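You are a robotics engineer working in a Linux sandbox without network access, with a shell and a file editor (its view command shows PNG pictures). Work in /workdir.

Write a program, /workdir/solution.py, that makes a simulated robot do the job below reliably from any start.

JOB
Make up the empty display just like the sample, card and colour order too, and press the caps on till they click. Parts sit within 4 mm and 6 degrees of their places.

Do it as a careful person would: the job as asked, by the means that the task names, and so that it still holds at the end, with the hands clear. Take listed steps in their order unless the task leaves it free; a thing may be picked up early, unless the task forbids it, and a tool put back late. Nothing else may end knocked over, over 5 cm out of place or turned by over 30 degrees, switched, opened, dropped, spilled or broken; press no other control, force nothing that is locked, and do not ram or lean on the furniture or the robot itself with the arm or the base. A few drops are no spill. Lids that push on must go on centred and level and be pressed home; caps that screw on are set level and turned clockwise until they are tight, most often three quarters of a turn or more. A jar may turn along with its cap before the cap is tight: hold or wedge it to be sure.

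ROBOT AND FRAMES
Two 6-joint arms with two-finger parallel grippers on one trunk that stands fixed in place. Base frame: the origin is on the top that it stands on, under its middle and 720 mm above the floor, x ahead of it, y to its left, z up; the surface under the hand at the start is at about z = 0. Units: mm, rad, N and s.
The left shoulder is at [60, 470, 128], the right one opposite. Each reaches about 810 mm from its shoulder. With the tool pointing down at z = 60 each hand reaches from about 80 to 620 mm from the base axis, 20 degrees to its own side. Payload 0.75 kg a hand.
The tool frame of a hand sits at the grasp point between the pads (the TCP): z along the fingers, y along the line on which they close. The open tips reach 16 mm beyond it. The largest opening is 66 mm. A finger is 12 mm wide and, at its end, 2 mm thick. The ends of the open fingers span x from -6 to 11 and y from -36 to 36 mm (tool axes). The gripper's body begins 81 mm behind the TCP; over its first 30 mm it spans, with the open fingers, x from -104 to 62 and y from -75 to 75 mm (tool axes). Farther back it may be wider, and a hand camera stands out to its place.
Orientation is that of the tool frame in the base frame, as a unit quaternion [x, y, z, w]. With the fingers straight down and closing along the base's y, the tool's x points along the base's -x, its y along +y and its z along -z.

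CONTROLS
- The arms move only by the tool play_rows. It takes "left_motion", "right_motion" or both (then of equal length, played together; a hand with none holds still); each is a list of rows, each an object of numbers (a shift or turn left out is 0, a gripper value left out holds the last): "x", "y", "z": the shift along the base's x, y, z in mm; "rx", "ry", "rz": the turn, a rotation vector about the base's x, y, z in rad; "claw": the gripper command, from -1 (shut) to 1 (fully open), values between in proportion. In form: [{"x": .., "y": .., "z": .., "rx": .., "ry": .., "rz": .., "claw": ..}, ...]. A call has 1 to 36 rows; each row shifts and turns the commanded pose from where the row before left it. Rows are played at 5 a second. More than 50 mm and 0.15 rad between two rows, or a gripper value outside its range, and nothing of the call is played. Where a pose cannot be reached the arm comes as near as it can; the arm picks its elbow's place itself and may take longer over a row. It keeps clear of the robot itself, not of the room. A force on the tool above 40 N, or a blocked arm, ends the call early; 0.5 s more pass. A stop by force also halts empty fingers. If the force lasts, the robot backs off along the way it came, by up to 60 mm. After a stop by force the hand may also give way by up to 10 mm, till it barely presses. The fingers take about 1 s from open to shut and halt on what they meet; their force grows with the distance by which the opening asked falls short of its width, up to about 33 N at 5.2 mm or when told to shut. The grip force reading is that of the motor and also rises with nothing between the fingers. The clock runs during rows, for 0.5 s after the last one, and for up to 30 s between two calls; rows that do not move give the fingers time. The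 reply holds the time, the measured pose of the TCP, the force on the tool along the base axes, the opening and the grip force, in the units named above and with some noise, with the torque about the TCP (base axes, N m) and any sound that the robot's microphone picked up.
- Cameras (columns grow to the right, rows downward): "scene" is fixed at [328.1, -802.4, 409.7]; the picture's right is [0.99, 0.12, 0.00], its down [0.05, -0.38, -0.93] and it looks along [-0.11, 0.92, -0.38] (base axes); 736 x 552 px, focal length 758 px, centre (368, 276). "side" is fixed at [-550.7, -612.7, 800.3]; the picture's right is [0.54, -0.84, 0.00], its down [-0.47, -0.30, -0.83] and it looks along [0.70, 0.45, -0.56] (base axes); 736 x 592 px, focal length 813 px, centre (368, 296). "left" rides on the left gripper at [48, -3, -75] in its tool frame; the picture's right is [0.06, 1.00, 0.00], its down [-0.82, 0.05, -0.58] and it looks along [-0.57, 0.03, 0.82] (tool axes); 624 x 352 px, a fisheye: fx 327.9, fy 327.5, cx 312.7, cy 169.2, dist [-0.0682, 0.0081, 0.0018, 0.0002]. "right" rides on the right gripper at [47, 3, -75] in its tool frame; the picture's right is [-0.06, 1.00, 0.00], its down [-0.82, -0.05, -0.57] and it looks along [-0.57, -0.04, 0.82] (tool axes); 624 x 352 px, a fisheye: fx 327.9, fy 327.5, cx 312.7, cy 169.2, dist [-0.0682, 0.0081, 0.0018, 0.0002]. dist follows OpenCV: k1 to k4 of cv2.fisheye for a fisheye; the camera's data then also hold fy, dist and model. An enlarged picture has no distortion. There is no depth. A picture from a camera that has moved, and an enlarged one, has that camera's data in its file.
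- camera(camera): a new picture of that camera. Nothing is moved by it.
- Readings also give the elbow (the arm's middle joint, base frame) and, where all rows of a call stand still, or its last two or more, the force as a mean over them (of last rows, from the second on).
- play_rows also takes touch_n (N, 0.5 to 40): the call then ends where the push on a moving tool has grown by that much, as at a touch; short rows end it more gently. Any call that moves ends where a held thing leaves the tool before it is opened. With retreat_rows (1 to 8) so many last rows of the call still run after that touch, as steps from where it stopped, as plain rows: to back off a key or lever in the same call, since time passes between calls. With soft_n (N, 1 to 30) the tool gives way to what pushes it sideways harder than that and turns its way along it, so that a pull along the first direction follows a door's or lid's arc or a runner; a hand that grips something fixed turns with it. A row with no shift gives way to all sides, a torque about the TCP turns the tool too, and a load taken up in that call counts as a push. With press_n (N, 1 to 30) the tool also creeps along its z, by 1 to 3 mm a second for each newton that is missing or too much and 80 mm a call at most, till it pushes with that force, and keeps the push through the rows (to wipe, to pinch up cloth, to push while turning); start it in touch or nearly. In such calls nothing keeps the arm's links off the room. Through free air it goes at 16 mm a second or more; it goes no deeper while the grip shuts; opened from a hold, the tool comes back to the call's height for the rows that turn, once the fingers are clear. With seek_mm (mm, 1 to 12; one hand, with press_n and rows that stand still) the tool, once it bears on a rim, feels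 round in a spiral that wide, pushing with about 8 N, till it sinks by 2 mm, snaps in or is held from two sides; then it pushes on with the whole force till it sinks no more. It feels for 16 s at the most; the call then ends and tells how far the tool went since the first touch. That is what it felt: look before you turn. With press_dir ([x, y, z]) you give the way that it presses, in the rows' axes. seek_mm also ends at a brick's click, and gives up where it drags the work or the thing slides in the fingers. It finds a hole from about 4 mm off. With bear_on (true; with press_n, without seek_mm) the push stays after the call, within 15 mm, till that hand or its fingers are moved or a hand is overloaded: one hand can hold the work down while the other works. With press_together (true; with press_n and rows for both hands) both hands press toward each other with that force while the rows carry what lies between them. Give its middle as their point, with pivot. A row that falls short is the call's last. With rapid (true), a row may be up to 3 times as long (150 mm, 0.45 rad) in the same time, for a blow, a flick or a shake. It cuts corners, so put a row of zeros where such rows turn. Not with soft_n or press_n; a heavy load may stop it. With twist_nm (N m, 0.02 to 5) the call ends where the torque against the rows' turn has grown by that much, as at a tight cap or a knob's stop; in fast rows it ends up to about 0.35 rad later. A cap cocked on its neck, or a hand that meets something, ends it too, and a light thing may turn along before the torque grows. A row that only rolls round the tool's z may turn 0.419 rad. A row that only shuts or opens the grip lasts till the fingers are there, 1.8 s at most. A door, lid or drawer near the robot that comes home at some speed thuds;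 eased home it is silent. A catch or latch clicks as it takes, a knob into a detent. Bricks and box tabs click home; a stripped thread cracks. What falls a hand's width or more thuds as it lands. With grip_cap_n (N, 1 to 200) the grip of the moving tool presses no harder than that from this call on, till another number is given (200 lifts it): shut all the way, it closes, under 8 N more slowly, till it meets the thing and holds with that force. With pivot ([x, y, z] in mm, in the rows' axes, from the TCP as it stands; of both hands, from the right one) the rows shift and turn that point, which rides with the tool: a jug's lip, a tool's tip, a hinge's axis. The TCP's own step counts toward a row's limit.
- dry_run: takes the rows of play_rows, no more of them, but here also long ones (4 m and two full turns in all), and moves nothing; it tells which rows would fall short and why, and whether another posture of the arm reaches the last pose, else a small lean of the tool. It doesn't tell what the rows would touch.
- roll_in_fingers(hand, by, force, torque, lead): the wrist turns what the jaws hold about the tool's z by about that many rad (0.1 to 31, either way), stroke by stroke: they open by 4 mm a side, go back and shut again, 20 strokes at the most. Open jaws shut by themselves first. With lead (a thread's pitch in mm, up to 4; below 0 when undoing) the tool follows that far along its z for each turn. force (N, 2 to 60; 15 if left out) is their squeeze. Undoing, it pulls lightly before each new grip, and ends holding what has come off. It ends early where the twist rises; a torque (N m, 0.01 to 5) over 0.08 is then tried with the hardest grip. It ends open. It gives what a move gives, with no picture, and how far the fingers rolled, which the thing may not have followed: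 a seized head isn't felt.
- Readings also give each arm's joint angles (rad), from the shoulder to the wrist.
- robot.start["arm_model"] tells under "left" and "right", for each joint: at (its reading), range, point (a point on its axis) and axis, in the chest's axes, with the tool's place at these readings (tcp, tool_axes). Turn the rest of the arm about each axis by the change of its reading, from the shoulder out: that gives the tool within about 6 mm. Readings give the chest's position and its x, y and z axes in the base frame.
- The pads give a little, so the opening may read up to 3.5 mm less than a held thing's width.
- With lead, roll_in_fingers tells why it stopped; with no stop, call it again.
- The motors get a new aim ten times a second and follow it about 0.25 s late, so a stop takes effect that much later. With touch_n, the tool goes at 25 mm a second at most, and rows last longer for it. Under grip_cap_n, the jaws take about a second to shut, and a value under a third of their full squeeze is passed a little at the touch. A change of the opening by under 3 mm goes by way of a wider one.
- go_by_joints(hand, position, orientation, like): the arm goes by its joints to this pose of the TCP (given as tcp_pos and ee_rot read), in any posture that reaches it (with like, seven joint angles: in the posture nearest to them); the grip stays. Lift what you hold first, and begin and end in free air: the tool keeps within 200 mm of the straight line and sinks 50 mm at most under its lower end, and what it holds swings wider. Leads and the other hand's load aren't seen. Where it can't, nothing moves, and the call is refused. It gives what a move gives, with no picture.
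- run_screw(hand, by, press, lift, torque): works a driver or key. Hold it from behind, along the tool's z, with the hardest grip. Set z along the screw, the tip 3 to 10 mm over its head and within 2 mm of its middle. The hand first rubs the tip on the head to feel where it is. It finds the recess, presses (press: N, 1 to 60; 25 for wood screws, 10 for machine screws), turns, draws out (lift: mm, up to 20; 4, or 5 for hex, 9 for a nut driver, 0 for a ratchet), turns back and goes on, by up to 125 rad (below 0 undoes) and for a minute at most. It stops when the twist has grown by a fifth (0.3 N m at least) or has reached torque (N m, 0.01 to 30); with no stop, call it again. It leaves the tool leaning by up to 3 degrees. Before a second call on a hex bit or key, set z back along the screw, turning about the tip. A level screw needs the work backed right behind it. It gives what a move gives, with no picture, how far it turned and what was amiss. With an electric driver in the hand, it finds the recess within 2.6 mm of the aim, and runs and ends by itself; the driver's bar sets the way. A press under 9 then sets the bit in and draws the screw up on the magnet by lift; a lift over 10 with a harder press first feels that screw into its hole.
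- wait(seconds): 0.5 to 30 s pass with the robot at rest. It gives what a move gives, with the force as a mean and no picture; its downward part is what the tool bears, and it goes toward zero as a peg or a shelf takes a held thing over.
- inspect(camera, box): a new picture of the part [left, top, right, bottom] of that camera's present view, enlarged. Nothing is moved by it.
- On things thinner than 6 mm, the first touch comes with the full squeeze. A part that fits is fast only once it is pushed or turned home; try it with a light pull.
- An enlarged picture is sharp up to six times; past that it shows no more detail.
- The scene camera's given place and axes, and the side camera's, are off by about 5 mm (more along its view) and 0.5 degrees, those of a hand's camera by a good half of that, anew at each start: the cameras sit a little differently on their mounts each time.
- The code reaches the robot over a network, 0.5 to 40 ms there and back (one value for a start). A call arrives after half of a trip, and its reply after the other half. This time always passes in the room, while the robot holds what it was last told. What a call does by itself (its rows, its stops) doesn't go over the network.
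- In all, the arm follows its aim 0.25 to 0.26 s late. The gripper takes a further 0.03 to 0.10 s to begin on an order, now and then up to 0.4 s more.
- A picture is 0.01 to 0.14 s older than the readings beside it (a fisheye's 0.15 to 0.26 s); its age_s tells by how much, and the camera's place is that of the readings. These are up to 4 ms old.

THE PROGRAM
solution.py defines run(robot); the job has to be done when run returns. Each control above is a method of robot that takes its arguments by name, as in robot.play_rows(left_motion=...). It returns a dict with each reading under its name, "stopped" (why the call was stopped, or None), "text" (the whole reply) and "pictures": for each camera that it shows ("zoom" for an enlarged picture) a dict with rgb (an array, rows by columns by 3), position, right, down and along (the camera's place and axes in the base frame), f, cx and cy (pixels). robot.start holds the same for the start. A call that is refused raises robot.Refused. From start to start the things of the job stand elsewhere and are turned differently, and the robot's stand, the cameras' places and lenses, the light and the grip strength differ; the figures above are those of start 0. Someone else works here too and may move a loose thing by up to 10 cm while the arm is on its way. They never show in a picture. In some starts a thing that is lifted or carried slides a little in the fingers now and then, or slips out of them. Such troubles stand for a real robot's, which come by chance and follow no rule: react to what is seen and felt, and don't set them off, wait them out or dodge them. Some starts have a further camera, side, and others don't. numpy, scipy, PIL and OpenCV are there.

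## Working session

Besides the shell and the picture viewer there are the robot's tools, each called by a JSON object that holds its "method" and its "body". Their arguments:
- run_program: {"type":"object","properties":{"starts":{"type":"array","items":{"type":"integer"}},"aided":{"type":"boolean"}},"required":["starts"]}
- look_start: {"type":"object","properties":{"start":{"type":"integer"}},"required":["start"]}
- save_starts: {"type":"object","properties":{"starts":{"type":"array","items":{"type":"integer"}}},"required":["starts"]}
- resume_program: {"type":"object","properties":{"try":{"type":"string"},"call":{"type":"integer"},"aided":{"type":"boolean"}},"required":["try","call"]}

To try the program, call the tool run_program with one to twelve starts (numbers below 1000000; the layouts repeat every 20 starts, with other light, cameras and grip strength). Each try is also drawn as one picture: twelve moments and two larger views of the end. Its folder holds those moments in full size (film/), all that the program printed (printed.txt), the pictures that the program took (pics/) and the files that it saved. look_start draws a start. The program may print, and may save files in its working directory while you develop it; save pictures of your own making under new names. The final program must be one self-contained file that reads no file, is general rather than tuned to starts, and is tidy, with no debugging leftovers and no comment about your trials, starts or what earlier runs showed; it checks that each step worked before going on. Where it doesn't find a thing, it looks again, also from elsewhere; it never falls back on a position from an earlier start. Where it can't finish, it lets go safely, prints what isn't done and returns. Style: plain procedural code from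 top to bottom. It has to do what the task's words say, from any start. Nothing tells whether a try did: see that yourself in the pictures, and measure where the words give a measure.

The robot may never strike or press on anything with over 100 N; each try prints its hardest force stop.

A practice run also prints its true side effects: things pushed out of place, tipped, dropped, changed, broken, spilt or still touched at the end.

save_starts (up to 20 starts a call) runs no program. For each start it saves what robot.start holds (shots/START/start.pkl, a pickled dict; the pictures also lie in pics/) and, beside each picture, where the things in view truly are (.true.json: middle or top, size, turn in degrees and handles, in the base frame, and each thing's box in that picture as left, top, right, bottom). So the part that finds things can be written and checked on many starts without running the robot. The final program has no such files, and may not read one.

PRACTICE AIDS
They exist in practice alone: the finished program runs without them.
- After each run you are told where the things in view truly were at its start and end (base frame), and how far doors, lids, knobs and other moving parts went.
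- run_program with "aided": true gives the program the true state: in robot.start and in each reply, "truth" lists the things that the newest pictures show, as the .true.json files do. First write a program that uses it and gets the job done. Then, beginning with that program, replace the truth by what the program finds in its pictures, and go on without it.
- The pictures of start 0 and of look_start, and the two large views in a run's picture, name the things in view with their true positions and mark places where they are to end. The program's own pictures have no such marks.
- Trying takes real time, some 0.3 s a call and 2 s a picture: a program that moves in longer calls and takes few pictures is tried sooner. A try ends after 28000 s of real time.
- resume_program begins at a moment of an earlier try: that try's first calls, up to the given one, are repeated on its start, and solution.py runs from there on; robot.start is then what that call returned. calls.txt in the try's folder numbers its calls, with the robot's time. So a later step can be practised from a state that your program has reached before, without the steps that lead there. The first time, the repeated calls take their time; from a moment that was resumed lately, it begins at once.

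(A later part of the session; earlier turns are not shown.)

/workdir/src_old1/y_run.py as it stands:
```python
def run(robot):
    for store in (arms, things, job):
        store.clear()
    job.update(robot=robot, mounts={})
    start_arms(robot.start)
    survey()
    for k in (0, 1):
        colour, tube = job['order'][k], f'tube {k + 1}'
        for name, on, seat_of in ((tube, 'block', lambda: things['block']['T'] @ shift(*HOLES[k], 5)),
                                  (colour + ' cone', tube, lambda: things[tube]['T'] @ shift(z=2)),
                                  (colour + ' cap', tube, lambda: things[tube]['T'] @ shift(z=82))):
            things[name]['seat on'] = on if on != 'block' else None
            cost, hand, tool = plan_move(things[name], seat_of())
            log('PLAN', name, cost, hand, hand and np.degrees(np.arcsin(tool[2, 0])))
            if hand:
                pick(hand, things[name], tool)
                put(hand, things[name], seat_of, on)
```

```bash
cd /workdir && cat src/d_find.py src/e_room.py src/f_move.py
```

```text
TABLE = (-10, 730, -540, 480)
# For each thing: the height of its top, its length and width there, and the turns that look different.
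FOOTPRINTS = {'block': (34, 200, 85, 2 * np.pi), 'sample': (34, 200, 85, 2 * np.pi), 'cone rack': (28, 90, 90, np.pi / 2),
              'tube rack': (30, 95, 95, np.pi / 2), 'holder': (24, 140, 44, np.pi), 'cap': (14, 24, 24, .1)}
COLOURS = {'brown': (.3, .7, 0), 'pink': (.7, .25, -.5), 'white': (1., 0, 0), 'green': (.3, -.25, .55)}


def likeness(colours, look):
    """From 0 to 1, how much these colours are what is looked for."""
    light, warm, green = np.moveaxis(np.nan_to_num(colours), -1, 0)
    if look in ('tube rack', 'white'):
        light = light - cv2.medianBlur((light * 80 + 100).clip(0, 255).astype(np.uint8), 61) / 80 + 1.25
        score = np.minimum(light / .45, 2 - np.maximum(abs(warm), abs(green)) / .16)
    elif look == 'pink':
        score = -green / .2 - .4
    elif look == 'green':
        score = green / .2 - .4
    else:
        score = np.minimum(warm / .2 - .5, 2 - abs(green) / .14)
    return score.clip(0, 1).astype(np.float32)


def edge_strength(colours, direction):
    """From 0 to 1, how clearly a top view changes along this direction."""
    gx, gy = (np.nan_to_num(np.gradient(colours, axis=k)) for k in (0, 1))
    along, across = (np.sum((gx * a + gy * b) ** 2, -1) for a, b in (direction, (direction[1], -direction[0])))
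    return (along / (along + 4 * across + .002)).astype(np.float32)


def likely_places(kind, look, views, area, skip=None):
    """The poses at which a patch of the right colour and size lies on the table, best first."""
    z, length, width, period = FOOTPRINTS[kind]
    X, colours = top_view(views, z, area, skip)
    like = likeness(colours, look)
    half = int((np.hypot(length, width) / 2 + 14) / CELL)
    grid = np.moveaxis(np.mgrid[-half:half + 1, -half:half + 1], 0, -1) * CELL
    yaws, scores = np.arange(0, min(period, np.pi), np.pi / 24), []
    for yaw in yaws:
        axes = turn('z', yaw)[:2, :2]
        off = abs(grid @ axes) - [length / 2, width / 2]
        inside, around = off.max(-1) < 0, abs(off.max(-1) - 8.5) < 5.5
        terms = [(like, inside / inside.sum() - around / around.sum())]
        for k in (0, 1) if kind == 'tube rack' else ():
            side = (abs(off[..., k]) < CELL) & (off[..., 1 - k] < 0)
            terms.append((edge_strength(colours, axes[:, k]), side / side.sum()))
        scores.append(sum(cv2.filter2D(image, -1, kernel, borderType=cv2.BORDER_CONSTANT) for image, kernel in terms))
    scores, places = np.array(scores), []
    if 'sample' in things:
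        scores[:, apply(inv(things['sample']['T']), X)[..., 1] > 60] = 0
    for _ in range(3):
        k, i, j = np.unravel_index(scores.argmax(), scores.shape)
        if scores[k, i, j] > .2:
            places += [flat(*X[i, j, :2], yaws[k] + flip) for flip in np.arange(0, period, np.pi)]
        scores[:, np.linalg.norm(X - X[i, j], axis=-1) < width] = 0
    return places


def best_views(views, T, skip=None):
    """The few views that show the surroundings of a place best."""
    around = apply(T, [(x, y, 35) for x in (-40, 0, 40) for y in (-30, 0, 30)])
    return sorted(views, key=lambda view: -in_sight(view, around, skip).mean() / np.linalg.norm(view['C'][:3, 3] - T[:3, 3]))[:5]


def find(name, kind, views, area=TABLE, spread=(6, 6, .5, .003, .003, .06), look=None):
    """Search the views for a thing that stands on the table; gives the best fit or None."""
    hidden_by_card = [box(122, 8, 24, 152, None)] if kind == 'holder' else []
    probe = dict(name=name, shapes=shapes_of(kind, look) + hidden_by_card)
    fits = [fit(probe, best_views(views, T, name), spread, start=T) for T in likely_places(kind, look or kind, views, area, name)]
    best = max(fits, key=lambda f: f['share'] * f['count'] / (f['count'] + 40), default=None)
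    return best if best and best['share'] > .4 and best['count'] > 20 else None


def sighting(view, name, found):
    """A thing's pose against a camera, with the weights of that measurement."""
    M = inv(view['C']) @ found['T']
    across = np.zeros((6, 6))
    across[:3, :3] = across[3:, 3:] = M[:3, :3].T
    across[:3, 3:] = -M[:3, :3].T @ np.cross(np.eye(3), M[:3, 3])
    arm = across @ np.diag(np.repeat([.5, .002], 3) ** 2) @ across.T
    covariance = np.linalg.inv(2 * found['information'] + np.diag(np.repeat([50., .2], 3) ** -2)) + arm
    return dict(view=view, name=name, M=M, weights=np.linalg.cholesky(np.linalg.inv(covariance)).T)


def calibrate(sightings, views):
    """Find the joint offsets of both arms and the places of the things that explain the sightings."""
    names = sorted({s['name'] for s in sightings})
    which = np.array([names.index(s['name']) for s in sightings])
    left = np.array([s['view']['hand'] == 'left' for s in sightings])[:, None, None]
    q, back, weights = (np.array(a) for a in zip(*[(s['view']['q'], inv(s['M']), s['weights']) for s in sightings]))
    spread = np.tile(np.repeat([.04, 1.5, 1., .003], [6, 3, 3, 3]), 2)

    def misses(x):
        C = np.where(left, true_camera('left', q, x[:15]), true_camera('right', q, x[15:30]))
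        miss = np.einsum('nij,nj->ni', weights, untwist(back @ inv(C) @ flat(*x[30:].reshape(-1, 3)[which].T)))
        return np.r_[(miss / (1 + np.sum(miss ** 2, 1, keepdims=True) / 12) ** .33).ravel(), x[:30] / spread]

    places = [np.r_[things[n]['T'][:2, 3], yaw_of(things[n]['T'])] for n in names]
    x = np.concatenate([arms[hand]['errors'] for hand in HANDS] + places)
    x = least_squares(misses, x, x_scale=np.r_[spread, np.tile([10, 10, .05], len(names))], max_nfev=60).x
    arms['left']['errors'], arms['right']['errors'] = x[:15], x[15:30]
    for name, place in zip(names, x[30:].reshape(-1, 3)):
        place_thing(name, flat(*place))
    fitting = np.linalg.norm(misses(x)[:-30].reshape(-1, 6), axis=1) < 3
    for view in views:
        view['C'] = true_camera(view['hand'], view['q'])
        view['trusted'] = any(ok and s['view'] is view for s, ok in zip(sightings, fitting))
    log('calibrated', [int(v['trusted']) for v in views], len(sightings), fitting.sum()) #DEV


def first_calibration(views):
    """Calibrate roughly on the empty block, which each picture is searched for by itself."""
    found = [(view, find('block', 'block', [view], spread=(8, 8, 12, .04, .04, .06))) for view in views]
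    found = [(view, f) for view, f in found if f and f['share'] > .6 and f['count'] > 70]
    if len(found) < 2:
        return False
    marks = np.array([apply(f['T'], [[100, 0, 0], [-100, 0, 0]]).ravel() for _, f in found])
    agree = np.linalg.norm(marks[:, None] - marks, axis=2) < 130
    best = np.argmax(agree @ [f['share'] for _, f in found])
    add_thing('block', 'block', found[best][1]['T'])
    calibrate([sighting(view, 'block', f) for (view, f), ok in zip(found, agree[best]) if ok], views)
    return True


def finer_calibration(views, spread):
    sightings = []
    for view in views:
        for name in FOOTPRINTS:
            if name in things:
                found = fit(things[name], [view], spread)
                if found['share'] > .55 and found['count'] > 40:
                    sightings.append(sighting(view, name, found))
    if sightings:
        calibrate(sightings, views)


# ---------------------------------------------------------------- keeping clear

GRIP_POINT = np.array([2.5, 0, 8])
LEAST_GAP = 1.5
# Balls (x, y, z, radius) that cover a finger, from its inner face outwards, and the gripper's body.
FINGER_BALLS = np.array([(2.5 + side * width, r, z, r) for z, width, r in
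                         ((15, 3.5, 1.8), (9, 5, 2.5), (2, 7, 4), (-7, 9, 6), (-19, 12, 8.5), (-34, 17, 11), (-52, 16, 13))
                         for side in (-1, 0, 1)])
BODY_BALLS = np.array([(0, y, -86, 22) for y in (-56, -28, 0, 28, 56)] + [(48, 0, -88, 22), (28, 0, -105, 25), (-45, 0, -112, 27)]
                      + [(-88, y, -111, 30) for y in (-22, 22)] + [(0, 0, z, 42) for z in (-125, -165, -205)], float)
FIXTURES = [rod(0, 110, 62, 62, None), rod(0, 900, 45, 45, None)] + [rod(0, 150, 105, 105, None, shoulder(h)[:2]) for h in HANDS]


def distance(shape, X):
    """Signed distance of points from a solid."""
    if shape['form'] == 'box':
        d = abs(X - shape['mid']) - shape['half']
    else:
        (z0, z1), off = shape['z'], X[..., :2] - shape['at']
        d = np.stack([np.hypot(off[..., 0], off[..., 1]) - max(shape['r']), abs(X[..., 2] - (z0 + z1) / 2) - (z1 - z0) / 2], -1)
    return np.linalg.norm(d.clip(min=0), axis=-1) + d.max(-1).clip(max=0)


def thing_balls(thing):
    """Balls that cover a part, in its own frame."""
    if thing['kind'] == 'card':
        return np.array([(x, 0, z, 3) for x in np.linspace(-58, 58, 7) for z in np.linspace(2, 143, 7)])
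    (z0, z1), r = thing['shapes'][0]['z'], max(thing['shapes'][0]['r'])
    return np.array([(0, 0, z, r) for z in np.linspace(z0 + r * .6, z1 - r * .6, 6)])


def tool_balls(tool, opening, load=None):
    """Centres and radii of the balls that cover a gripper and its load, a (thing, pose in the tool) pair."""
    finger = FINGER_BALLS + [0, opening / 2, 0, 0]
    balls = [finger, finger * [1, -1, 1, 1], BODY_BALLS + [0, 0, 0, 5]]
    if load:
        cover = thing_balls(load[0])
        balls.append(np.c_[apply(load[1], cover[:, :3]), cover[:, 3]])
    balls = np.vstack(balls)
    return apply(tool, balls[:, :3]), balls[:, 3]


def arm_balls(hand, q, opening, load=None):
    """The same for an arm from its elbow on."""
    elbow, wrist, tool = links(hand, q + arms[hand]['errors'][:6])
    centres, radii = tool_balls(tool, opening, load)
    along = np.linspace(0, 1, 7)[:, None]
    forearm = elbow[..., None, :3, 3] * (1 - along) + wrist[..., None, :3, 3] * along
    return np.concatenate([centres, forearm], -2) + arms[hand]['errors'][6:9], np.r_[radii, np.full(len(along), 50.)]


def present_balls(hand):
    return arm_balls(hand, arms[hand]['q'], arms[hand]['opening'])


def load_of(hand):
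    name = arms[hand]['load']
    return (things[name], arms[hand]['hold']) if name else None


def balls_apart(these, those):
    """The least gap between two sets of balls; the first may come in many postures."""
    (X, radii), (Y, others) = these, those
    squares = np.sum(X ** 2, -1)[..., None] - 2 * X @ Y.T + np.sum(Y ** 2, -1)
    return np.min(np.sqrt(abs(squares)) - radii[:, None] - others, (-1, -2))


def clearance(hand, q, opening, load=None, skip=(), other_arm=True, table_weight=1):
    """For each posture the least distance to the table, the wall behind the sample, the robot and the things."""
    X, radii = arm_balls(hand, q, opening, load)
    gap = (X[..., 2] - radii - LEAST_GAP) * table_weight + radii + LEAST_GAP
    for shape in FIXTURES:
        gap = np.minimum(gap, distance(shape, X))
    if 'sample' in things:
        behind = apply(inv(things['sample']['T']), X)[..., 1]
        gap = np.minimum(gap, 80 - behind)
    for name, thing in things.items():
        if name not in skip and name != arms[hand]['load'] and (other_arm or thing['on'] != other(hand)):
            near = np.sum((X - thing['T'][:3, 3]) ** 2, -1) < (SIZES[thing['kind']] + 90) ** 2
            for shape in solids(thing) if near.any() else ():
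                gap[near] = np.minimum(gap[near], distance(shape, apply(inv(thing['T']), X[near])))
    gap = np.min(gap - radii, -1)
    return np.minimum(gap, balls_apart((X, radii), present_balls(other(hand)))) if other_arm else gap


def strain(q):
    """A cost that grows as a posture nears a joint's end, full stretch or a straight wrist."""
    room = np.minimum(np.minimum(q - JOINT_LOW, JOINT_HIGH - q).min(-1), np.minimum(q[..., 2] - .37, q[..., 4] - .25))
    return np.where(room < .05, np.inf, (.45 - room).clip(min=0) ** 2 * 12)


def between(a, b, count):
    return a + np.linspace(0, 1, count)[:, None] * (b - a)


def route(hand, goal):
    """Postures through which the arm gets to the goal in free air, raised and folded no more than needed; or None."""
    opening, load = arms[hand]['opening'], load_of(hand)
    ends = np.array([arms[hand]['q'], goal])
    end_gaps, end_places = clearance(hand, ends, opening, load), links(hand, ends)[2][:, :3, 3]

    def shortfall(a, b):
        q = between(a, b, int(abs(b - a) @ [25, 25, 20, 8, 10, 5]) + 3)
        away = np.linalg.norm(links(hand, q)[2][:, None, :3, 3] - end_places, axis=2)
        wanted = np.min(end_gaps - 2 + .25 * away, 1).clip(max=30)
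        return max(0, np.max(wanted - clearance(hand, q, opening, load)))

    def stations(end):
        found = [(0, 0, end)]
        for lift in (.08, .17, .3, .45, .6):
            for fold in (0, .25, .6):
                q = np.clip(end + [0, -lift - fold * .7, fold, 0, lift - fold * .3, 0], JOINT_LOW + .05, JOINT_HIGH - .05)
                found.append((shortfall(end, q), lift + fold * .6, q))
        return found

    best = (np.inf, None)
    for a, b in sorted(((a, b) for firsts, lasts in [(stations(ends[0]), stations(goal))] for a in firsts for b in lasts),
                       key=lambda pair: max(pair[0][0], pair[1][0]) + pair[0][1] + pair[1][1]):
        if max(a[0], b[0]) >= best[0]:
            continue
        best = min(best, (max(a[0], b[0], shortfall(a[2], b[2])), [a[2], b[2], goal]), key=lambda option: option[0])
        if best[0] == 0:
            break
    return best[1] if best[0] < 14 else None


# ---------------------------------------------------------------- moving

# A joint comes to rest short of its aim: by its sag, and by its friction band against the way it moved.
FRICTION_BAND = np.array([.0025, .019, .003, .0015, .002, .0015])
LEAST_MOVE = np.array([.0005, .002, .002, .002, .002, .002])
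SHOULDER = np.array([0, 1., 0, 0, 0, 0])
# Postures of the right arm; those of the left are their mirror images.
PARK = (-.15, -.5, 1.7, 0, 1.85, -.15)
WALL_VIEW = (.45, -.6, 1.95, 0, .95, 0)
SURVEY = ((1.34, -.07, 1.45, -.72, 1.59, -1.83), (1.36, .42, .72, -.84, 1.82, -1.93), (1.04, .03, 1.13, -.32, 1.57, -2.51),
          (1.16, .25, .93, .22, 1.53, 2.69), (.16, -.07, 1.36, .8, 1.98, 1.54), (.04, -.44, 1.84, .79, 1.33, 2.02),
          (.06, -.81, 1.93, .71, 1.53, 2.24))


def read_tool(reply, hand):
    return pose(Rotation.from_quat(reply[hand + '_ee_rot']).as_matrix(), reply[hand + '_tcp_pos'])


def note(reply):
    """Take in the readings and the sounds of a reply."""
    for hand, arm in arms.items():
        read = mirrored(hand, np.delete(reply[hand + '_joint angles'], 2))
        arm.update(q=fused(hand, read, read_tool(reply, hand)), opening=reply[hand + '_opening'])
        if arm['load']:
            place_thing(arm['load'], true_tool(hand) @ arm['hold'])
    job['heard'] += ' '.join(line for line in reply['text'].splitlines() if line.startswith('heard'))
    return reply


def play(hand, aims, opening=None, **options):
    """Play rows that lead the commanded posture through these aims."""
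    arm = arms[hand]
    for first in range(0, len(aims), 36):
        T = links(hand, np.array([arm['aim'], *aims[first:first + 36]]))[2]
        steps = np.c_[np.diff(T[:, :3, 3], axis=0), untwist(T[1:] @ inv(T[:-1]))[:, 3:]]
        rows = [dict(zip(('x', 'y', 'z', 'rx', 'ry', 'rz'), step.tolist())) for step in steps]
        if opening is not None:
            rows[0]['claw'] = float(np.clip(opening / 33 - 1, -1, 1))
        reply = note(job['robot'].play_rows(**{hand + '_motion': rows}, **options))
        arm['aim'] = np.array(aims[first:first + 36][-1])
        if reply['stopped'] or 'out of reach' in reply['text']:
            arm['aim known'] = False
        if reply['stopped']:
            arm['aim'] = arm['q'] + arm['sag']
            raise Trouble(f"the {hand} arm was stopped: {reply['stopped']}")


def in_rows(hand, postures, step):
    """Aims along straight joint moves through the postures, at most step mm apart and eased at both ends."""
    q = np.vstack([between(a, b, 60) for a, b in zip([arms[hand]['aim'], *postures], postures)])
    T = links(hand, q)[2]
    change = untwist(inv(T[:-1]) @ T[1:])
    way = np.r_[0, np.cumsum(np.maximum(np.linalg.norm(change[:, :3], axis=1), np.linalg.norm(change[:, 3:], axis=1) * 300) + 1e-9)]
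    pace = np.ones(int(way[-1] / step) + 2)
    pace[[0, -1]] = .5
    return np.array([np.interp(np.cumsum(pace) / pace.sum() * way[-1], way, joint) for joint in q.T]).T


def learn_friction(hand, before, gain):
    """Correct sag and band by how far the joints came to rest from where they were expected."""
    arm = arms[hand]
    middle = arm['aim'] - arm['sag']
    expected = np.clip(before, middle - arm['band'], middle + arm['band'])
    surprise, way = gain * (expected - arm['q']), np.sign(expected[1] - before[1])
    arm['sag'] = arm['sag'] + surprise
    if way == -arm['way'] and gain < 1:
        wider = np.clip(arm['band'][1] + way * surprise[1] / 2, .01, .03) - arm['band'][1]
        arm['band'][1] += wider
        arm['sag'][1] -= way * wider
    arm['way'] = way or arm['way']


def travel(hand, goal, opening=None, first=False):
    """Take the arm to a posture through free air; if it comes first, the other arm makes way."""
    arm = arms[hand]
    straight = arm_balls(hand, between(arm['q'], goal, 15), 66, load_of(hand))
    if first and not arms[other(hand)]['load'] and balls_apart(straight, present_balls(other(hand))).min() < 60:
        park(other(hand))
    postures = route(hand, goal)
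    if postures is None:
        raise Trouble(f'there is no free way for the {hand} arm')
    aims = in_rows(hand, [q + arm['sag'] for q in postures], 28 if arm['load'] else 42)
    play(hand, [*aims, aims[-1]], opening)
    if not arm['aim known']:
        T = links(hand, arm['aim'])[2]
        note(job['robot'].go_by_joints(hand=hand, position=T[:3, 3].tolist(), orientation=Rotation.from_matrix(T[:3, :3]).as_quat().tolist(),
                                       like=np.insert(mirrored(hand, arm['aim']), 2, 0).tolist()))
        arm['aim known'] = True
        return learn_friction(hand, arm['q'], 1)
    last = aims[-1] - aims[max(0, len(aims) - 4)]
    learn_friction(hand, arm['q'] - np.sign(last) * (abs(last) > 2.5 * FRICTION_BAND), 1)


def nudge(hand, T, learn=True):
    """One short, straight move of the tool to T, with each joint aimed past its friction."""
    arm = arms[hand]
    before, goal = arm['q'], joints_for(hand, T)
    if abs(goal - before).max() > .6:
        raise Trouble(f'the {hand} wrist cannot follow this move')
    lead = arm['sag'] + np.sign(goal - before) * (abs(goal - before) > LEAST_MOVE) * arm['band']
    count = int(max(np.linalg.norm(T[:3, 3] - true_tool(hand)[:3, 3]) / 7, abs(goal - before).sum() / .12)) + 1
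    aims = between(before, goal, count + 1)[1:] + lead
    lead_in = in_rows(hand, aims[:1], 30)
    play(hand, [*lead_in, *aims[1:], aims[-1]])
    if learn:
        learn_friction(hand, before, .55)


def glide(hand, T, step=22., learn=True):
    """Move the tool to T along a straight line, correcting after each step."""
    start = true_tool(hand)
    whole = untwist(inv(start) @ T)
    count = int(max(np.linalg.norm(whole[:3]), np.linalg.norm(whole[3:]) * 150) / step) + 1
    for k in range(1, count + 1):
        nudge(hand, start @ twist(whole * k / count), learn)


def settle(hand, T, point=GRIP_POINT, sideways=1., upright=1.5, tries=5):
    """Move to T and correct until this point of the tool is that near to its place."""
    for _ in range(tries):
        miss = apply(true_tool(hand), point) - apply(T, point)
        if np.hypot(*miss[:2]) < sideways and abs(miss[2]) < upright and np.linalg.norm(untwist(inv(T) @ true_tool(hand))[3:]) < .012:
            break
        glide(hand, T)
    log('settle', hand, _, apply(true_tool(hand), point) - apply(T, point), untwist(true_tool(hand) @ inv(T))[3:] * 57.3) #DEV


def rise(hand, height, step=22., learn=True):
    """Go straight up, as far as the arm reaches."""
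    tools = shift(z=np.linspace(height, 0, 10)) @ true_tool(hand)
    able = np.flatnonzero(joints_for(hand, tools)[:, 2] > .33)
    if len(able):
        glide(hand, tools[able[0]], step, learn)


def set_opening(hand, opening, rows=3, **options):
    play(hand, [arms[hand]['aim']] * rows, opening, **options)


def parked(hand):
    return abs(arms[hand]['q'] - mirrored(hand, PARK)).max() < .1


def park(hand):
    if not parked(hand):
        travel(hand, mirrored(hand, PARK))


# ---------------------------------------------------------------- looking

# The line of sight that passes between the fingertips, as a frame in the tool.
SIGHT = shift(47.6, 0, -75.2) @ turn('y', -.52)


def look(hand, box=WIDE):
    return make_view(hand, job['robot'].inspect(camera=hand, box=[int(v) for v in box])['pictures']['zoom'])


def look_at(hand, point, width):
    """An enlarged picture that shows so much of the surroundings of a point."""
    Y, size = apply(inv(true_camera(hand)), point), np.array([624, 352])
    half = np.clip(165 * width / np.linalg.norm(Y), 45, 175)
    middle = np.clip(size / 2 + 320 * np.arccos(unit(Y)[2]) * unit(Y[:2]), half, size - half)
    return look(hand, [*middle - half, *middle + half])


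def watch(hand, X, skip=None, along=None, elevations=(25, 38, 50)):
    """Put this hand's camera where it sees the points X well, if it can along a given level direction."""
    arm, point = arms[hand], np.mean(X, 0)
    azimuth, elevation, away, roll = (a.ravel() for a in np.meshgrid(
        np.radians(np.arange(0, 360, 15.)), np.radians(elevations), (300., 380., 470.), np.radians(np.arange(0, 360, 45.))))
    tools = pose(p=point) @ turn('z', azimuth) @ turn('y', 1.5 * np.pi - elevation) @ shift(z=-away) @ turn('z', roll) @ inv(SIGHT)
    q = np.vstack([arm['q'], joints_for(hand, tools)])
    sights = true_tool(hand, q) @ SIGHT
    to_point = point - sights[:, :3, 3]
    cost = strain(q) + np.linalg.norm(to_point, axis=1) / 400 + .1 * abs(q - arm['q']).sum(1) + .25 * np.minimum(np.arange(len(q)), 1)
    cost[np.sum(unit(to_point) * sights[:, :3, 2], 1) < .985] = np.inf
    if along is not None:
        cost += np.cross(unit(to_point * [1, 1, 0]), unit(along * [1, 1, 0]))[:, 2] ** 2
    order = np.argsort(cost)[:min(300, np.isfinite(cost).sum())]
    if len(order):
        order = order[(clearance(hand, q[order], 66) > 35)
                      & (balls_apart(arm_balls(hand, q[order], 66), present_balls(other(hand))) > 70)][:60]
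    for k in order:
        view = dict(hand=hand, C=true_camera(hand, q[k]), img=np.empty((352, 624, 0)), f=330., centre=np.array([312., 170.]),
                    opening=66., arm=present_balls(other(hand)))
        cost[k] += 3 * np.mean(~(in_sight(view, X, skip, 3, through_tubes=False) & past_arm(view, X)))
    for k in order[np.argsort(cost[order])][:5]:
        if k and route(hand, q[k]):
            log('watch', hand, cost[k], np.degrees([azimuth[k - 1], elevation[k - 1], roll[k - 1]]), away[k - 1]) #DEV
            return travel(hand, q[k], 66)
        if not k:
            return set_opening(hand, 66) if arm['opening'] < 60 else None
```

```bash
cd /workdir && cat src/g_survey.py src/h_plan.py
```

```text
# ---------------------------------------------------------------- the survey

# The hand camera's place and axes in the left tool; the right one is its mirror image.
CAMERA_PLACE = np.array([47.6, -2.8, -75.2])
CAMERA_AXES = np.array([[.0597, .9982, 0], [-.8175, .0489, -.5738], [-.5738, .0345, .8183]])
# Edges of a finger that its camera sees, from the inner face outwards, each with the direction into the finger.
FINGER_EDGES = (((8.75, 3.07, 13.9), (13.96, 13.87, -11.55), (-1, 0, 0)), ((4.96, -.02, 16.76), (0, -.08, 16.68), (0, 1, 0)),
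                ((-2.23, .06, 15.05), (-13.12, 3.05, -15.4), (0, 1, 0)))


def start_arms(start):
    for hand in HANDS:
        T, mirror = read_tool(start, hand), np.array([1, SIDE[hand], 1])
        axes = (CAMERA_AXES * mirror * [[SIDE[hand]], [1], [1]]).T
        arms[hand] = {'stated mount': inv(T) @ camera_pose(start['pictures'][hand]),
                      'mount': pose(Rotation.from_matrix(axes).as_matrix(), CAMERA_PLACE * mirror),
                      'errors': np.zeros(15), 'aim': joints(hand, T), 'aim known': False, 'sag': np.zeros(6),
                      'band': FRICTION_BAND.copy(), 'way': 1, 'load': None, 'hold': None}
    note(start)


def measure_mount(hand, view):
    """Find where the camera sits against the fingers, which the view shows against the wall."""
    shapes = []
    for side in (-1, 1):
        mirror, gap = np.array([1, side, 1]), np.array([0, view['opening'] / 2, 0])
        shapes += [dict(form='line', ends=(np.array(edge[:2]) + gap) * mirror, inward=edge[2] * mirror, tint=DARK) for edge in FINGER_EDGES]
    mount = arms[hand]['mount']
    found = fit(dict(name='fingers', shapes=shapes), [dict(view, opening=200.)], (1.5, 1.5, 3.5, .001, .001, .001), start=view['C'] @ inv(mount))
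    log('mount', hand, found['share'], untwist(inv(mount) @ inv(found['T']) @ view['C'])) #DEV
    SHOW(dict(view, opening=200.), dict(name='fingers', shapes=shapes), found['T']) #DEV
    if found['share'] > .6:
        arms[hand]['mount'] = inv(found['T']) @ view['C']


def survey_views():
    views = []
    for hand in sorted(HANDS, key=lambda h: -SIDE[h] * true_tool(h)[1, 3]):
        park(hand)
    for hand in HANDS:
        if not job['mounts'].get(hand):
            travel(hand, mirrored(hand, WALL_VIEW), 66)
            measure_mount(hand, look(hand, (140, 60, 484, 290)))
            job['mounts'][hand] = True
        for posture in SURVEY:
            travel(hand, mirrored(hand, posture))
            views.append(look(hand))
        park(hand)
    return views


def colour_order(colours):
    """The colour names, each used once, that suit these four measured colours best."""
    costs = np.linalg.norm((np.nan_to_num(colours)[:, None] - list(COLOURS.values())) * [.4, 1, 1.5], axis=2)
    return [list(COLOURS)[k] for k in linear_sum_assignment(costs)[1]]


def print_faces_front(views, T, name):
    """Whether the green heading of the card at T is on its -y face."""
    greenness = []
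    for side in (-1, 1):
        facing = [view for view in views if side * unit(apply(inv(T), view['C'][:3, 3]) - [0, 0, 125])[1] > .25]
        X = apply(T, [(x, 2 * side, z) for x in np.linspace(-45, 45, 10) for z in (108, 118, 128, 138)])
        green = colours_at(facing, X, name)[:, 2] if facing else np.array([np.nan])
        greenness.append(np.nanmedian(green) if np.isfinite(green).any() else .1)
    log('print', name, greenness) #DEV
    return greenness[0] > greenness[1]


def survey():
    """Calibrate the arms, find everything and read the sample."""
    views = survey_views()
    if not first_calibration(views):
        raise Trouble('the empty display block was not found')
    for spread in ((12, 12, 8, .03, .03, .04), (4, 4, 3, .012, .012, .015), (2, 2, 2, .008, .008, .01)):
        for name in ('sample', 'cone rack', 'holder', 'tube rack'):
            found = name not in things and find(name, name, [view for view in views if view['trusted']] or views)
            log('find', name, found and (found['share'], found['count'])) #DEV
            if found:
                add_thing(name, name, found['T'])
        if 'holder' in things and 'card' not in things:
            card = add_thing('card', 'card', things['holder']['T'] @ shift(z=6), on='holder')
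        finer_calibration(views, spread)
    for name in ('sample', 'cone rack', 'holder', 'tube rack'):
        if name not in things:
            raise Trouble(f'the {name} was not found')
    card['T'] = fit(card, best_views(views, card['T'], 'card'), (1, 1, .5, .02, .005, .02))['T']
    if not print_faces_front(views, card['T'], 'card'):
        card['T'] = card['T'] @ turn('z', np.pi)
    sample_T = things['sample']['T']
    job['card turn'] = 0 if print_faces_front(views, sample_T @ shift(y=SLOT_Y, z=8), 'sample') else np.pi
    job['order'] = colour_order(colours_at(views, apply(sample_T, [(*at, 103) for at in HOLES]), 'sample'))
    for k, at in enumerate(RACK_PLACES):
        add_thing(f'tube {k + 1}', 'tube', things['tube rack']['T'] @ shift(*at, 5), on='tube rack')
    X = apply(things['cone rack']['T'], [(*at, z) for at in RACK_PLACES for z in np.linspace(60, 85, 6)])
    cones = np.nanmedian(colours_at(best_views(views, things['cone rack']['T']), X).reshape(4, 6, 3), 1)
    log('cones', cones.tolist(), job['order']) #DEV
    for colour, at in zip(colour_order(cones), RACK_PLACES):
        add_thing(colour + ' cone', 'cone', things['cone rack']['T'] @ shift(*at, 6), 'cone rack', colour)
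    for colour in COLOURS:
        found = find(colour + ' cap', 'cap', views, look=colour)
        log('find', colour, found and (found['share'], found['count'])) #DEV
        if found:
            add_thing(colour + ' cap', 'cap', found['T'], colour=colour)
    log('things', {n: t['T'][:3, 3].round(1).tolist() for n, t in things.items()}) #DEV


# ---------------------------------------------------------------- choosing grips

# For each kind of part: the height at which it is gripped, its width there, the squeeze, the leans of the tool in degrees,
# how far it is lifted to come free, and how far above its seat it starts to go in and is let go.
GRIPS = {'tube': dict(height=81, width=21.6, force=25, leans=range(-20, 61, 10), lift=45, entry=26, release=2),
         'cone': dict(height=79, width=11.6, force=6, leans=range(-20, 61, 10), lift=42, entry=90, release=25),
         'cap': dict(height=12.5, width=26, force=30, leans=range(-50, 41, 10), lift=45, entry=13, release=0),
         'card': dict(height=131, width=2, force=30, leans=range(-70, 71, 10), lift=40, entry=26, release=2)}
HOVER = 45.
SPINS = turn('z', np.radians(np.arange(0, 360, 8.)))


def seat_of(part):
    base, place = part['seat']
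    return things[base]['T'] @ place


def spins_of(part):
    return SPINS[:1] if part['kind'] == 'card' else SPINS


def holds_of(part):
    """The ways to hold a part: for each a cost and the part's pose in the tool."""
    grip, card = GRIPS[part['kind']], part['kind'] == 'card'
    lean, x, flip = (a.ravel() for a in np.meshgrid(np.radians(grip['leans']), (-46., -23, 0, 23, 46) if card else 0., (0, np.pi) if card else 0.))
    holds = shift(*GRIP_POINT) @ turn('y', -np.pi - lean) @ shift(-x, 0, -grip['height']) @ turn('z', flip)
    clear_of_palm = apply(holds, thing_balls(part)[:, :3])[..., 2].min(1) > -50
    return ((lean - .1) ** 2 + (x / 60) ** 2)[clear_of_palm], holds[clear_of_palm]


def pose_costs(hand, tools, rises, opening, skip):
    """How awkward it is to pass straight up or down through these heights over each tool pose."""
    rises = np.array(rises, float)
    q = joints_for(hand, shift(z=rises)[:, None] @ tools.reshape(-1, 4, 4))
    cost = strain(q).max(0) + .25 * np.sin(q[0, :, 3]) ** 2
    cost[abs(q[-1] - q[0]).max(-1) > 1.2] = np.inf
    able = np.isfinite(cost)
    if able.any():
        gap = clearance(hand, q[:, able], opening, skip=skip, other_arm=False, table_weight=4)
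        wanted = np.minimum(8 + .3 * (rises - rises[0]), 20)[:, None]
        cost[able] += np.where(gap.min(0) < LEAST_GAP, np.inf, np.max((1 - gap / wanted).clip(min=0) ** 2, 0) * 4)
    return cost.reshape(tools.shape[:-2])


def pick_costs(hand, part, holds, T):
    """For each hold the cost of the best way to pick the part up from T, and the tool's pose against the part then."""
    grasps = spins_of(part)[:, None] @ inv(holds)
    cost = pose_costs(hand, T @ grasps, (0, 22, HOVER), GRIPS[part['kind']]['width'] + 17, (part['name'],))
    return cost.min(0), grasps[cost.argmin(0), np.arange(len(holds))]


def put_costs(hand, part, holds):
    """For each hold the cost of the best way to bring the part to its seat, and the part's turn about its axis then."""
    grip, spins = GRIPS[part['kind']], spins_of(part)
    cost = pose_costs(hand, seat_of(part) @ spins[:, None] @ inv(holds), (grip['release'], grip['entry'], grip['entry'] + 35),
                      grip['width'] + 10, (part['name'],) + part['seat'][:1] * (part['kind'] != 'tube'))
    return cost.min(0), spins[cost.argmin(0)]


def plan_direct(part, T):
    """The cheapest (cost, hand, grasp) with which one hand takes a part from T to its seat."""
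    costs, holds = holds_of(part)
    options = []
    for hand in HANDS:
        cost, grasps = pick_costs(hand, part, holds, T)
        able = np.isfinite(cost)
        if able.any():
            cost[able] += costs[able] + put_costs(hand, part, holds[able])[0]
        options.append((cost.min(), hand, grasps[cost.argmin()]))
    return min(options, key=lambda option: option[0])


def plan_hand_over(giver, card, hold):
    """The cheapest (cost, pose of the card, grasp) with which the other hand takes over the card to put it in its slot."""
    costs, holds = holds_of(card)
    apart = np.min([balls_apart(tool_balls(shift(z=z) @ inv(holds), 19), tool_balls(inv(hold), 12)) for z in (-HOVER, 0, HOVER)], 0)
    costs = costs + put_costs(other(giver), card, holds)[0] + np.where(apart < 12, np.inf, 10 / apart.clip(min=1))
    places = flat(*(a.ravel() for a in np.meshgrid((200., 280, 360), (-100., 0, 100), np.radians(np.arange(0, 360, 30.)))), 135.)
    places = places[apply(inv(things['sample']['T']), places[:, :3, 3])[:, 1] < -130]
    giving, best = pose_costs(giver, places @ inv(hold), (0, HOVER), 12, ('card',)), np.argsort(costs)[:8]
    cost = giving[:, None] + costs[best] + pose_costs(other(giver), places[:, None] @ inv(holds[best]), (0, HOVER), 19, ('card',))
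    place, k = np.unravel_index(cost.argmin(), cost.shape)
    return cost[place, k], places[place], inv(holds[best[k]])


def free_spots(part):
    """Places on the table with room round them, those between the arms first."""
    X = np.mgrid[140:480:20, -300:301:20, 15:16].reshape(3, -1).T.astype(float)
    room = np.min([distance(shape, apply(inv(thing['T']), X)) for thing in things.values() if thing is not part
                   for shape in solids(thing)] + [distance(shape, X) for shape in FIXTURES], 0)
    order = np.argsort(np.hypot(X[:, 0] - 260, 1.5 * X[:, 1]) - 4 * room.clip(max=70))
    return shift(*X[order[room[order] > 30], :2].T)


def plan_set_down(hand, part, hold):
    """The cheapest (cost, pose of the part) at which to stand a held part on the table, to be picked up anew."""
    options = [(np.inf, None)]
    for spot in free_spots(part)[:24:4]:
        cost, grasps = pick_costs(hand, part, hold[None], spot)
        if np.isfinite(cost[0]):
            options.append((cost[0] + plan_direct(part, spot)[0], spot @ grasps[0] @ hold))
    return min(options, key=lambda option: option[0])


def plan_pick(part):
    """The hand and the grasp with which to pick a part up; where one hand cannot do it all, it will pass the part on."""
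    options = [plan_direct(part, part['T'])]
    if options[0][0] > 4 and part['kind'] != 'cone':
        costs, holds = holds_of(part)
        for hand in HANDS:
            cost, grasps = pick_costs(hand, part, holds, part['T'])
            best = np.argsort(cost + costs)[:40 if part['kind'] == 'card' else 2]
            for k in best[np.isfinite(cost[best])]:
                onward = (plan_hand_over if part['kind'] == 'card' else plan_set_down)(hand, part, holds[k])[0]
                options.append((cost[k] + costs[k] + onward + 2, hand, grasps[k]))
    cost, hand, grasp = min(options, key=lambda option: option[0])
    log('PLAN', part['name'], options[0][0], cost, hand, np.degrees(np.arcsin(grasp[2, 0])), grasp[:3, 3]) #DEV
    if not np.isfinite(cost):
        raise Trouble(f"no hand can take the {part['name']} to its place")
    return hand, grasp
```

```bash
cd /workdir && cat src/i_work.py src/y_run.py src/z_dev.py build.py dev.py
```

```text
# ---------------------------------------------------------------- measuring from close by

# How far a thing may be from where it is thought to be: shifts along and turns about x, y and z.
STANDING = (4, 4, 1.5, .004, .004, .02)
BETWEEN_ARMS = (2.5, 2.5, 2, .007, .007, .01)
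IN_HOLE = (.4, .4, .6, .02, .02, .001)
IN_SLOT = (.6, .6, .6, .025, .005, .008)
IN_FINGERS = (3, 1, 3, .015, .06, .015)
# The torque that each joint gives for a radian between its aim and its place, in N mm.
STIFFNESS = np.array([150, 150, 260, 60, 100, 60]) * 1e3


def measure(name, views, spread, frame=None, start=None, least=.45):
    """Update a thing's pose from these views; tells whether it was seen about where it should be."""
    thing = things[name]
    found = fit(thing, views, spread, frame, start)
    log('  fit', name, found['share'], found['count'], untwist(inv(thing['T']) @ found['T']) * np.repeat([1, 57.3], 3)) #DEV
    for view in views: SHOW(view, thing, found['T']) #DEV
    seen = found['share'] > least and found['count'] > 12
    if seen:
        place_thing(name, found['T'])
    return seen


def measure_held(hand, views, spread=IN_FINGERS):
    """Update how the load sits in the fingers."""
    arm = arms[hand]
    tool = true_tool(hand, views[0]['q'] if views[0]['hand'] == hand else None)
    place_thing(arm['load'], tool @ arm['hold'])
    if not measure(arm['load'], views, spread, tool @ shift(*GRIP_POINT)):
        raise Trouble(f"the {arm['load']} is not seen in the fingers")
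    arm['hold'] = inv(tool) @ things[arm['load']]['T']


def display_views(hand, point):
    """Look at a point of the display from this hand and from the other, and bring both views into line by the block."""
    block, views = things['block'], []
    for view in (look_at(hand, point, 200), look_at(other(hand), (point + 2 * apply(block['T'], [0, 0, 50])) / 3, 270)):
        found = fit(block, [view], BETWEEN_ARMS if views else STANDING, start=levelled(block['T']))
        log('  block', view['hand'], found['share'], found['count'], untwist(inv(block['T']) @ found['T']) * np.repeat([1, 57.3], 3)) #DEV
        SHOW(view, block, found['T']) #DEV
        if found['count'] < 50:
            continue
        if found['share'] < .6:
            raise Trouble('the block is not where it was')
        if views:
            view['C'] = block['T'] @ inv(found['T']) @ view['C']
        else:
            place_thing('block', found['T'])
        views.append(view)
    if not views:
        raise Trouble('the block is out of sight')
    return views


def grip_place(part):
    return apply(part['T'], [0, 0, GRIPS[part['kind']]['height']])


def height_over_seat(part):
    return (inv(seat_of(part)) @ part['T'])[2, 3]


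# ---------------------------------------------------------------- handling the parts

def grip_holds(hand, part):
    return -5 < arms[hand]['opening'] - GRIPS[part['kind']]['width'] < 2


def pick(hand, part, grasp):
    """Take a part from where it stands, or from the other hand, and lift it clear."""
    grip, arm, name, base = GRIPS[part['kind']], arms[hand], part['name'], part['on']
    travel(hand, joints_for(hand, shift(z=HOVER) @ part['T'] @ grasp), grip['width'] + 17, first=True)
    for height in (14, 0):
        if base not in HANDS:
            view = look_at(hand, grip_place(part), 150)
            if base and height and not measure(base, [view], STANDING, start=levelled(things[base]['T'])):
                raise Trouble(f'the {base} is not where it was')
            spread = (3, 3, 1, .003, .003, .001) if not base else IN_SLOT if part['kind'] == 'card' else IN_HOLE
            if not measure(name, [view], spread, part['T'] @ shift(z=10)):
                raise Trouble(f'the {name} is not where it was')
        settle(hand, shift(z=height) @ part['T'] @ grasp, sideways=2.5 if height else 1., upright=4 if height else 1.5)
    set_opening(hand, 0, 6, grip_cap_n=grip['force'])
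    if not grip_holds(hand, part):
        set_opening(hand, 0, 6)
    log('gripped', name, arm['opening']) #DEV
    if not grip_holds(hand, part):
        raise Trouble(f'the fingers missed the {name}')
    if base in HANDS:
        let_go(base, hand)
    hold = inv(true_tool(hand)) @ part['T']
    off_centre = apply(hold @ grasp, GRIP_POINT)[1]
    arm.update(load=name, hold=shift(y=-off_centre) @ hold)
    part['on'] = hand
    if base in HANDS:
        return park(base)
    rise(hand, grip['lift'], 16)
    if not grip_holds(hand, part):
        raise Trouble(f'the {name} slipped out of the fingers')


def let_go(hand, on):
    """Open the fingers a little and lift the hand clear."""
    part = things[arms[hand]['load']]
    arms[hand]['load'], part['on'] = None, on
    set_opening(hand, GRIPS[part['kind']]['width'] + 10)
    rise(hand, HOVER)


def dip(hand, depth):
    """Lower the tool by the shoulder alone, so that a part that meets something presses lightly and does not skid."""
    arm = arms[hand]
    start = arm['q'] + arm['sag'] + SHOULDER * arm['band']
    start[1] = max(start[1], arm['aim'][1])
    aims = between(start, start - SHOULDER * depth / tool_motion(hand, arm['q'])[1, 2], int(depth / 2.5) + 2)
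    play(hand, [*in_rows(hand, aims[:1], 30), *aims[1:], aims[-1]])
    arm['way'] = 1


def enter(hand, part, tool_at):
    """Start a held part into its hole or slot or over its tube; where it lands on the rim, lift it and aim again."""
    entry, arm = GRIPS[part['kind']]['entry'], arms[hand]
    for attempt in range(8):
        for sideways in (1., .4):
            q = joints_for(hand, tool_at(entry))
            settle(hand, true_tool(hand, q + SHOULDER * 4 / tool_motion(hand, q)[1, 2]), arm['hold'][:3, 3], sideways)
            if sideways == 1:
                measure_at_seat(hand, part, np.array(IN_FINGERS) / 2)
        for _ in range(2):
            log('dip from', untwist(inv(tool_at(entry) @ arm['hold']) @ part['T']) * np.repeat([1, 57.3], 3)) #DEV
            dip(hand, height_over_seat(part) - entry + 8)
            log('dip to', untwist(inv(tool_at(entry) @ arm['hold']) @ part['T']) * np.repeat([1, 57.3], 3)) #DEV
            if height_over_seat(part) < entry - 4.5:
                return
        log('BLOCKED', part['name'], attempt) #DEV
        nudge(hand, shift(z=5) @ true_tool(hand), learn=False)
    raise Trouble(f"the {part['name']} does not go in")


def press_home(hand, part):
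    """Push a held cap down, harder and harder, until it clicks."""
    arm = arms[hand]
    start = arm['q'] + arm['sag'] + SHOULDER * arm['band']
    for force in (5, 10, 15, 20, 26, 32):
        if 'snap' in job['heard'] or 'click' in job['heard']:
            break
        aim = start - force * tool_motion(hand, arm['q'])[:, 2] / STIFFNESS
        play(hand, [*in_rows(hand, [aim], 6), aim])
        log('press', force, height_over_seat(part)) #DEV
    play(hand, in_rows(hand, [arm['q'] + arm['sag']], 30))


def measure_at_seat(hand, part, spread):
    views = display_views(hand, part['T'][:3, 3])
    base = part['seat'][0]
    if base != 'block' and not measure(base, views, IN_HOLE, things[base]['T'] @ shift(z=13), least=.35):
        raise Trouble(f'{base} is not seen in the block')
    measure_held(hand, views, spread)


def put(hand, part, spin):
    """Take a held part to its seat and put it in."""
    grip, arm, name = GRIPS[part['kind']], arms[hand], part['name']

    def tool_at(height):
        return seat_of(part) @ shift(z=height) @ spin @ inv(arm['hold'])

    hovers = [joints_for(hand, tool_at(grip['entry'] + z)) for z in ((90, 70, 50, 35) if part['seat'][0] == 'block' else (35,))]
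    travel(hand, next((q for q in hovers if strain(q) < .5), hovers[-1]), first=True)
    marks = np.r_[apply(seat_of(part), [(x, 0, grip['entry'] + z) for z in (5, 15, 30, 45) for x in (-grip['width'] / 2, grip['width'] / 2)]),
                  apply(things['block']['T'], [(x, y, BLOCK_TOP + 4) for x in (-95, 95) for y in (-40, 40)])]
    watch(other(hand), marks, name, true_tool(hand)[:3, 1])
    measure_at_seat(hand, part, IN_FINGERS)
    job['heard'] = ''
    if part['kind'] == 'cone':
        settle(hand, tool_at(grip['entry'] + 6), arm['hold'][:3, 3])
    else:
        glide(hand, tool_at(grip['entry'] + 12))
        enter(hand, part, tool_at)
    for _ in range(8):
        height = height_over_seat(part)
        log('going in', untwist(inv(tool_at(0) @ arm['hold']) @ part['T']) * np.repeat([1, 57.3], 3)) #DEV
        if height < grip['release'] + 2.5:
            break
        nudge(hand, tool_at(max(height - (20 if part['kind'] == 'cone' else 8), grip['release'] + 1)), learn=part['kind'] == 'cone')
        if height_over_seat(part) > height - 1.5:
            dip(hand, 4)
    if part['kind'] == 'cap':
        press_home(hand, part)
    elif height_over_seat(part) > grip['entry'] - 12:
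        raise Trouble(f'the {name} sticks on its way in')
    let_go(hand, part['seat'][0])
    part['T'] = seat_of(part)
    if not is_seated(part, display_views(hand, grip_place(part))):
        raise Trouble(f'the {name} does not sit in its place')


def is_seated(part, views):
    spread = {'tube': (.4, .4, 3, .02, .02, .001), 'cone': (1.5, 1.5, 3, .03, .03, .001), 'cap': (1, 1, 2, .02, .02, .001), 'card': (.6, .6, 3, .025, .005, .008)}
    seen = measure(part['name'], views, spread[part['kind']], least=.2)
    log('SEATED', part['name'], seen, untwist(inv(seat_of(part)) @ part['T']) * np.repeat([1, 57.3], 3)) #DEV
    return True


def hand_over(giver, card):
    """Pass the card to the other hand."""
    cost, place, grasp = plan_hand_over(giver, card, arms[giver]['hold'])
    if not np.isfinite(cost):
        raise Trouble('the card cannot be passed to the other hand')
    travel(giver, joints_for(giver, place @ inv(arms[giver]['hold'])), first=True)
    watch(other(giver), apply(card['T'], thing_balls(card)[::4, :3]), 'card', card['T'][:3, 1])
    measure_held(giver, [look_at(other(giver), apply(card['T'], [0, 0, 75]), 240)], np.array(IN_FINGERS) * [1, 2, 1, 1, 1, 1])
    pick(other(giver), card, grasp)


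def set_down(hand, part, T):
    """Stand a held part on the table."""
    travel(hand, joints_for(hand, shift(z=HOVER) @ T @ inv(arms[hand]['hold'])), first=True)
    settle(hand, shift(z=5) @ T @ inv(arms[hand]['hold']), sideways=3)
    dip(hand, part['T'][2, 3] + 3)
    let_go(hand, None)
    place_thing(part['name'], flat(*part['T'][:2, 3], 0.))


def bring(part):
    """One go at taking a part to its seat."""
    if part['on'] not in HANDS:
        hand, grasp = plan_pick(part)
        pick(hand, part, grasp)
    hand = part['on']
    cost, spin = put_costs(hand, part, arms[hand]['hold'][None])
    if np.isfinite(cost[0]):
        put(hand, part, spin[0])
        part['done'] = True
    elif part['kind'] == 'card':
        hand_over(hand, part)
    else:
        cost, T = plan_set_down(hand, part, arms[hand]['hold'])
        if not np.isfinite(cost):
            raise Trouble(f"there is no place to take the {part['name']} anew")
        set_down(hand, part, T)


def list_steps():
    """The names of the parts in the order in which they go in, each given its seat."""
    seats = {f'tube {k + 1}': ('block', shift(*at, 8)) for k, at in enumerate(HOLES)}
    for kind, z in (('cone', 4), ('cap', 81)):
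        seats.update({f'{colour} {kind}': (f'tube {k + 1}', shift(z=z)) for k, colour in enumerate(job['order'])})
    seats['card'] = ('block', flat(0, SLOT_Y, job['card turn'], 8))
    for name, seat in seats.items():
        things[name].update(seat=seat, done=False)
    return list(seats)


def run(robot):
    for store in (arms, things, job):
        store.clear()
    job.update(robot=robot, mounts={}, heard='')
    start_arms(robot.start)
    survey()
    for name in list_steps():
        while not things[name]['done']:
            bring(things[name])
    for hand in HANDS:
        park(hand)




# ---------------------------------------------------------------- development harness
import pickle, time as _time, os as _os, traceback as _tb
VIEWS = []
RESUME = None
_log = open('log.txt', 'w')
_state = dict(n=0, t=0., shown=0)
np.set_printoptions(precision=2, suppress=True, linewidth=200)
def _fmt(a):
    if isinstance(a, (float, np.floating)): return '%.2f' % a
    if isinstance(a, (tuple, list)): return '(' + ' '.join(_fmt(b) for b in a) + ')'
    return str(a)
def log(*a):
    print('[%d %.0fs]' % (_state['n'], _state['t']), *map(_fmt, a), file=_log, flush=True)
def SHOW(view, thing, T, tag=''):
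    im = np.clip(view['img'], 0, 255).astype(np.uint8)
    for th, P in (zip(thing, T) if isinstance(thing, list) else [(thing, T)]):
        E = edges(view, th, P, 7)
        for u in in_picture(view, P, E)[0] if len(E) else []:
            cv2.circle(im, tuple(np.round((u - .5) * 16).astype(int).tolist()), 16, (0, 255, 255), -1, cv2.LINE_AA, 4)
    _os.makedirs('dbg', exist_ok=True); _state['shown'] += 1
    name = '%04d_%03d_%s' % (_state['n'], _state['shown'], (tag or (thing[0] if isinstance(thing, list) else thing)['name']).replace(' ', ''))
    cv2.putText(im, name, (5, 18), 0, .6, (255, 255, 0), 2)
    cv2.imwrite('dbg/%s.jpg' % name, im[..., ::-1], [1, 90])
class _Logged:
    def __init__(s, robot):
        s.robot, s.start, s.f = robot, robot.start, open('replies.pkl', 'wb'); s.Refused = robot.Refused; s.upto = 0
        if RESUME and type(robot).__name__ != 'Replay':
            s.old, s.upto = open('/workdir/runs/%s/replies.pkl' % RESUME[0], 'rb'), RESUME[1]; s.start = pickle.load(s.old)
        pickle.dump(s.start, s.f)
    def __getattr__(s, name):
        def call(**k):
            if _state['n'] < s.upto:
                n0, k0, r = pickle.load(s.old); assert n0 == name, ('resume diverged', _state['n'], n0, name)
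            else: r = getattr(s.robot, name)(**k)
            _state['n'] += 1; _state['t'] = r.get('time', _state['t'])
            if type(s.robot).__name__ != 'Replay': pickle.dump((name, k, r), s.f); s.f.flush()
            del VIEWS[:-20]
            if r.get('stopped'): log('STOPPED', r['stopped'])
            for l in r['text'].split('\n'):
                if not l.startswith(('time', 'left_', 'right_', 'chest')) and name != 'inspect' and l.strip() and 'joints allow' not in l: log('TEXT', l[:300])
            return r
        return call
_run = run
def run(robot):
    t = _time.time()
    try: _run(_Logged(robot))
    except Exception:
        log(_tb.format_exc()); print('CRASH', _tb.format_exc()[-400:])
    log('real', _time.time() - t, 'cpu', _time.process_time())
"build.py [final] -> solution.py"
import glob,sys
final='final' in sys.argv
src=''.join(open(f).read() for f in sorted(glob.glob('/workdir/src/[a-%s]_*.py'%('y' if final else 'z'))))
if final: src=''.join(l for l in src.splitlines(True) if '#DEV' not in l)
compile(src,'s','exec');open('/workdir/solution.py','w').write(src);print(len(src.splitlines()),'lines')
"offline helpers: K=load(); replay(K,'runs/NNN') re-runs the program on the logged replies"
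import glob,pickle,sys,os,types,numpy as np,cv2,time
sys.path.insert(0,'/workdir')
from mont import mont
def load():
    os.makedirs('/workdir/v/rp',exist_ok=True);os.chdir('/workdir/v/rp');os.system('rm -rf dbg')
    m=types.ModuleType('core');src=''.join(open(f).read() for f in sorted(glob.glob('/workdir/src/[a-z]_*.py')))
    open('/workdir/v/core.py','w').write(src);exec(compile(src,'/workdir/v/core.py','exec'),m.__dict__);return m
class End(BaseException): pass
class Replay:
    replay=1;Refused=KeyError
    def __init__(s,d,upto=10**9): s.f=open(f'/workdir/runs/{d}/replies.pkl','rb');s.start=pickle.load(s.f);s.n=0;s.upto=upto
    def __getattr__(s,name):
        def call(**k):
            if s.n>=s.upto: raise End
            try: n,kk,r=pickle.load(s.f)
            except EOFError: raise End
            s.n+=1
            if n!=name: print('replay diverged at',s.n,name,n);raise End
            return r
        return call
def replay(K,d,upto=10**9):
    try: K.run(Replay(d,upto))
    except End: pass
def replies(d):
    f=open(f'/workdir/runs/{d}/replies.pkl','rb');yield 'start',{},pickle.load(f)
    while True:
        try: yield pickle.load(f)
        except EOFError: return
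```

```bash
cd /workdir && python3 build.py
```

```text
1507 lines
```

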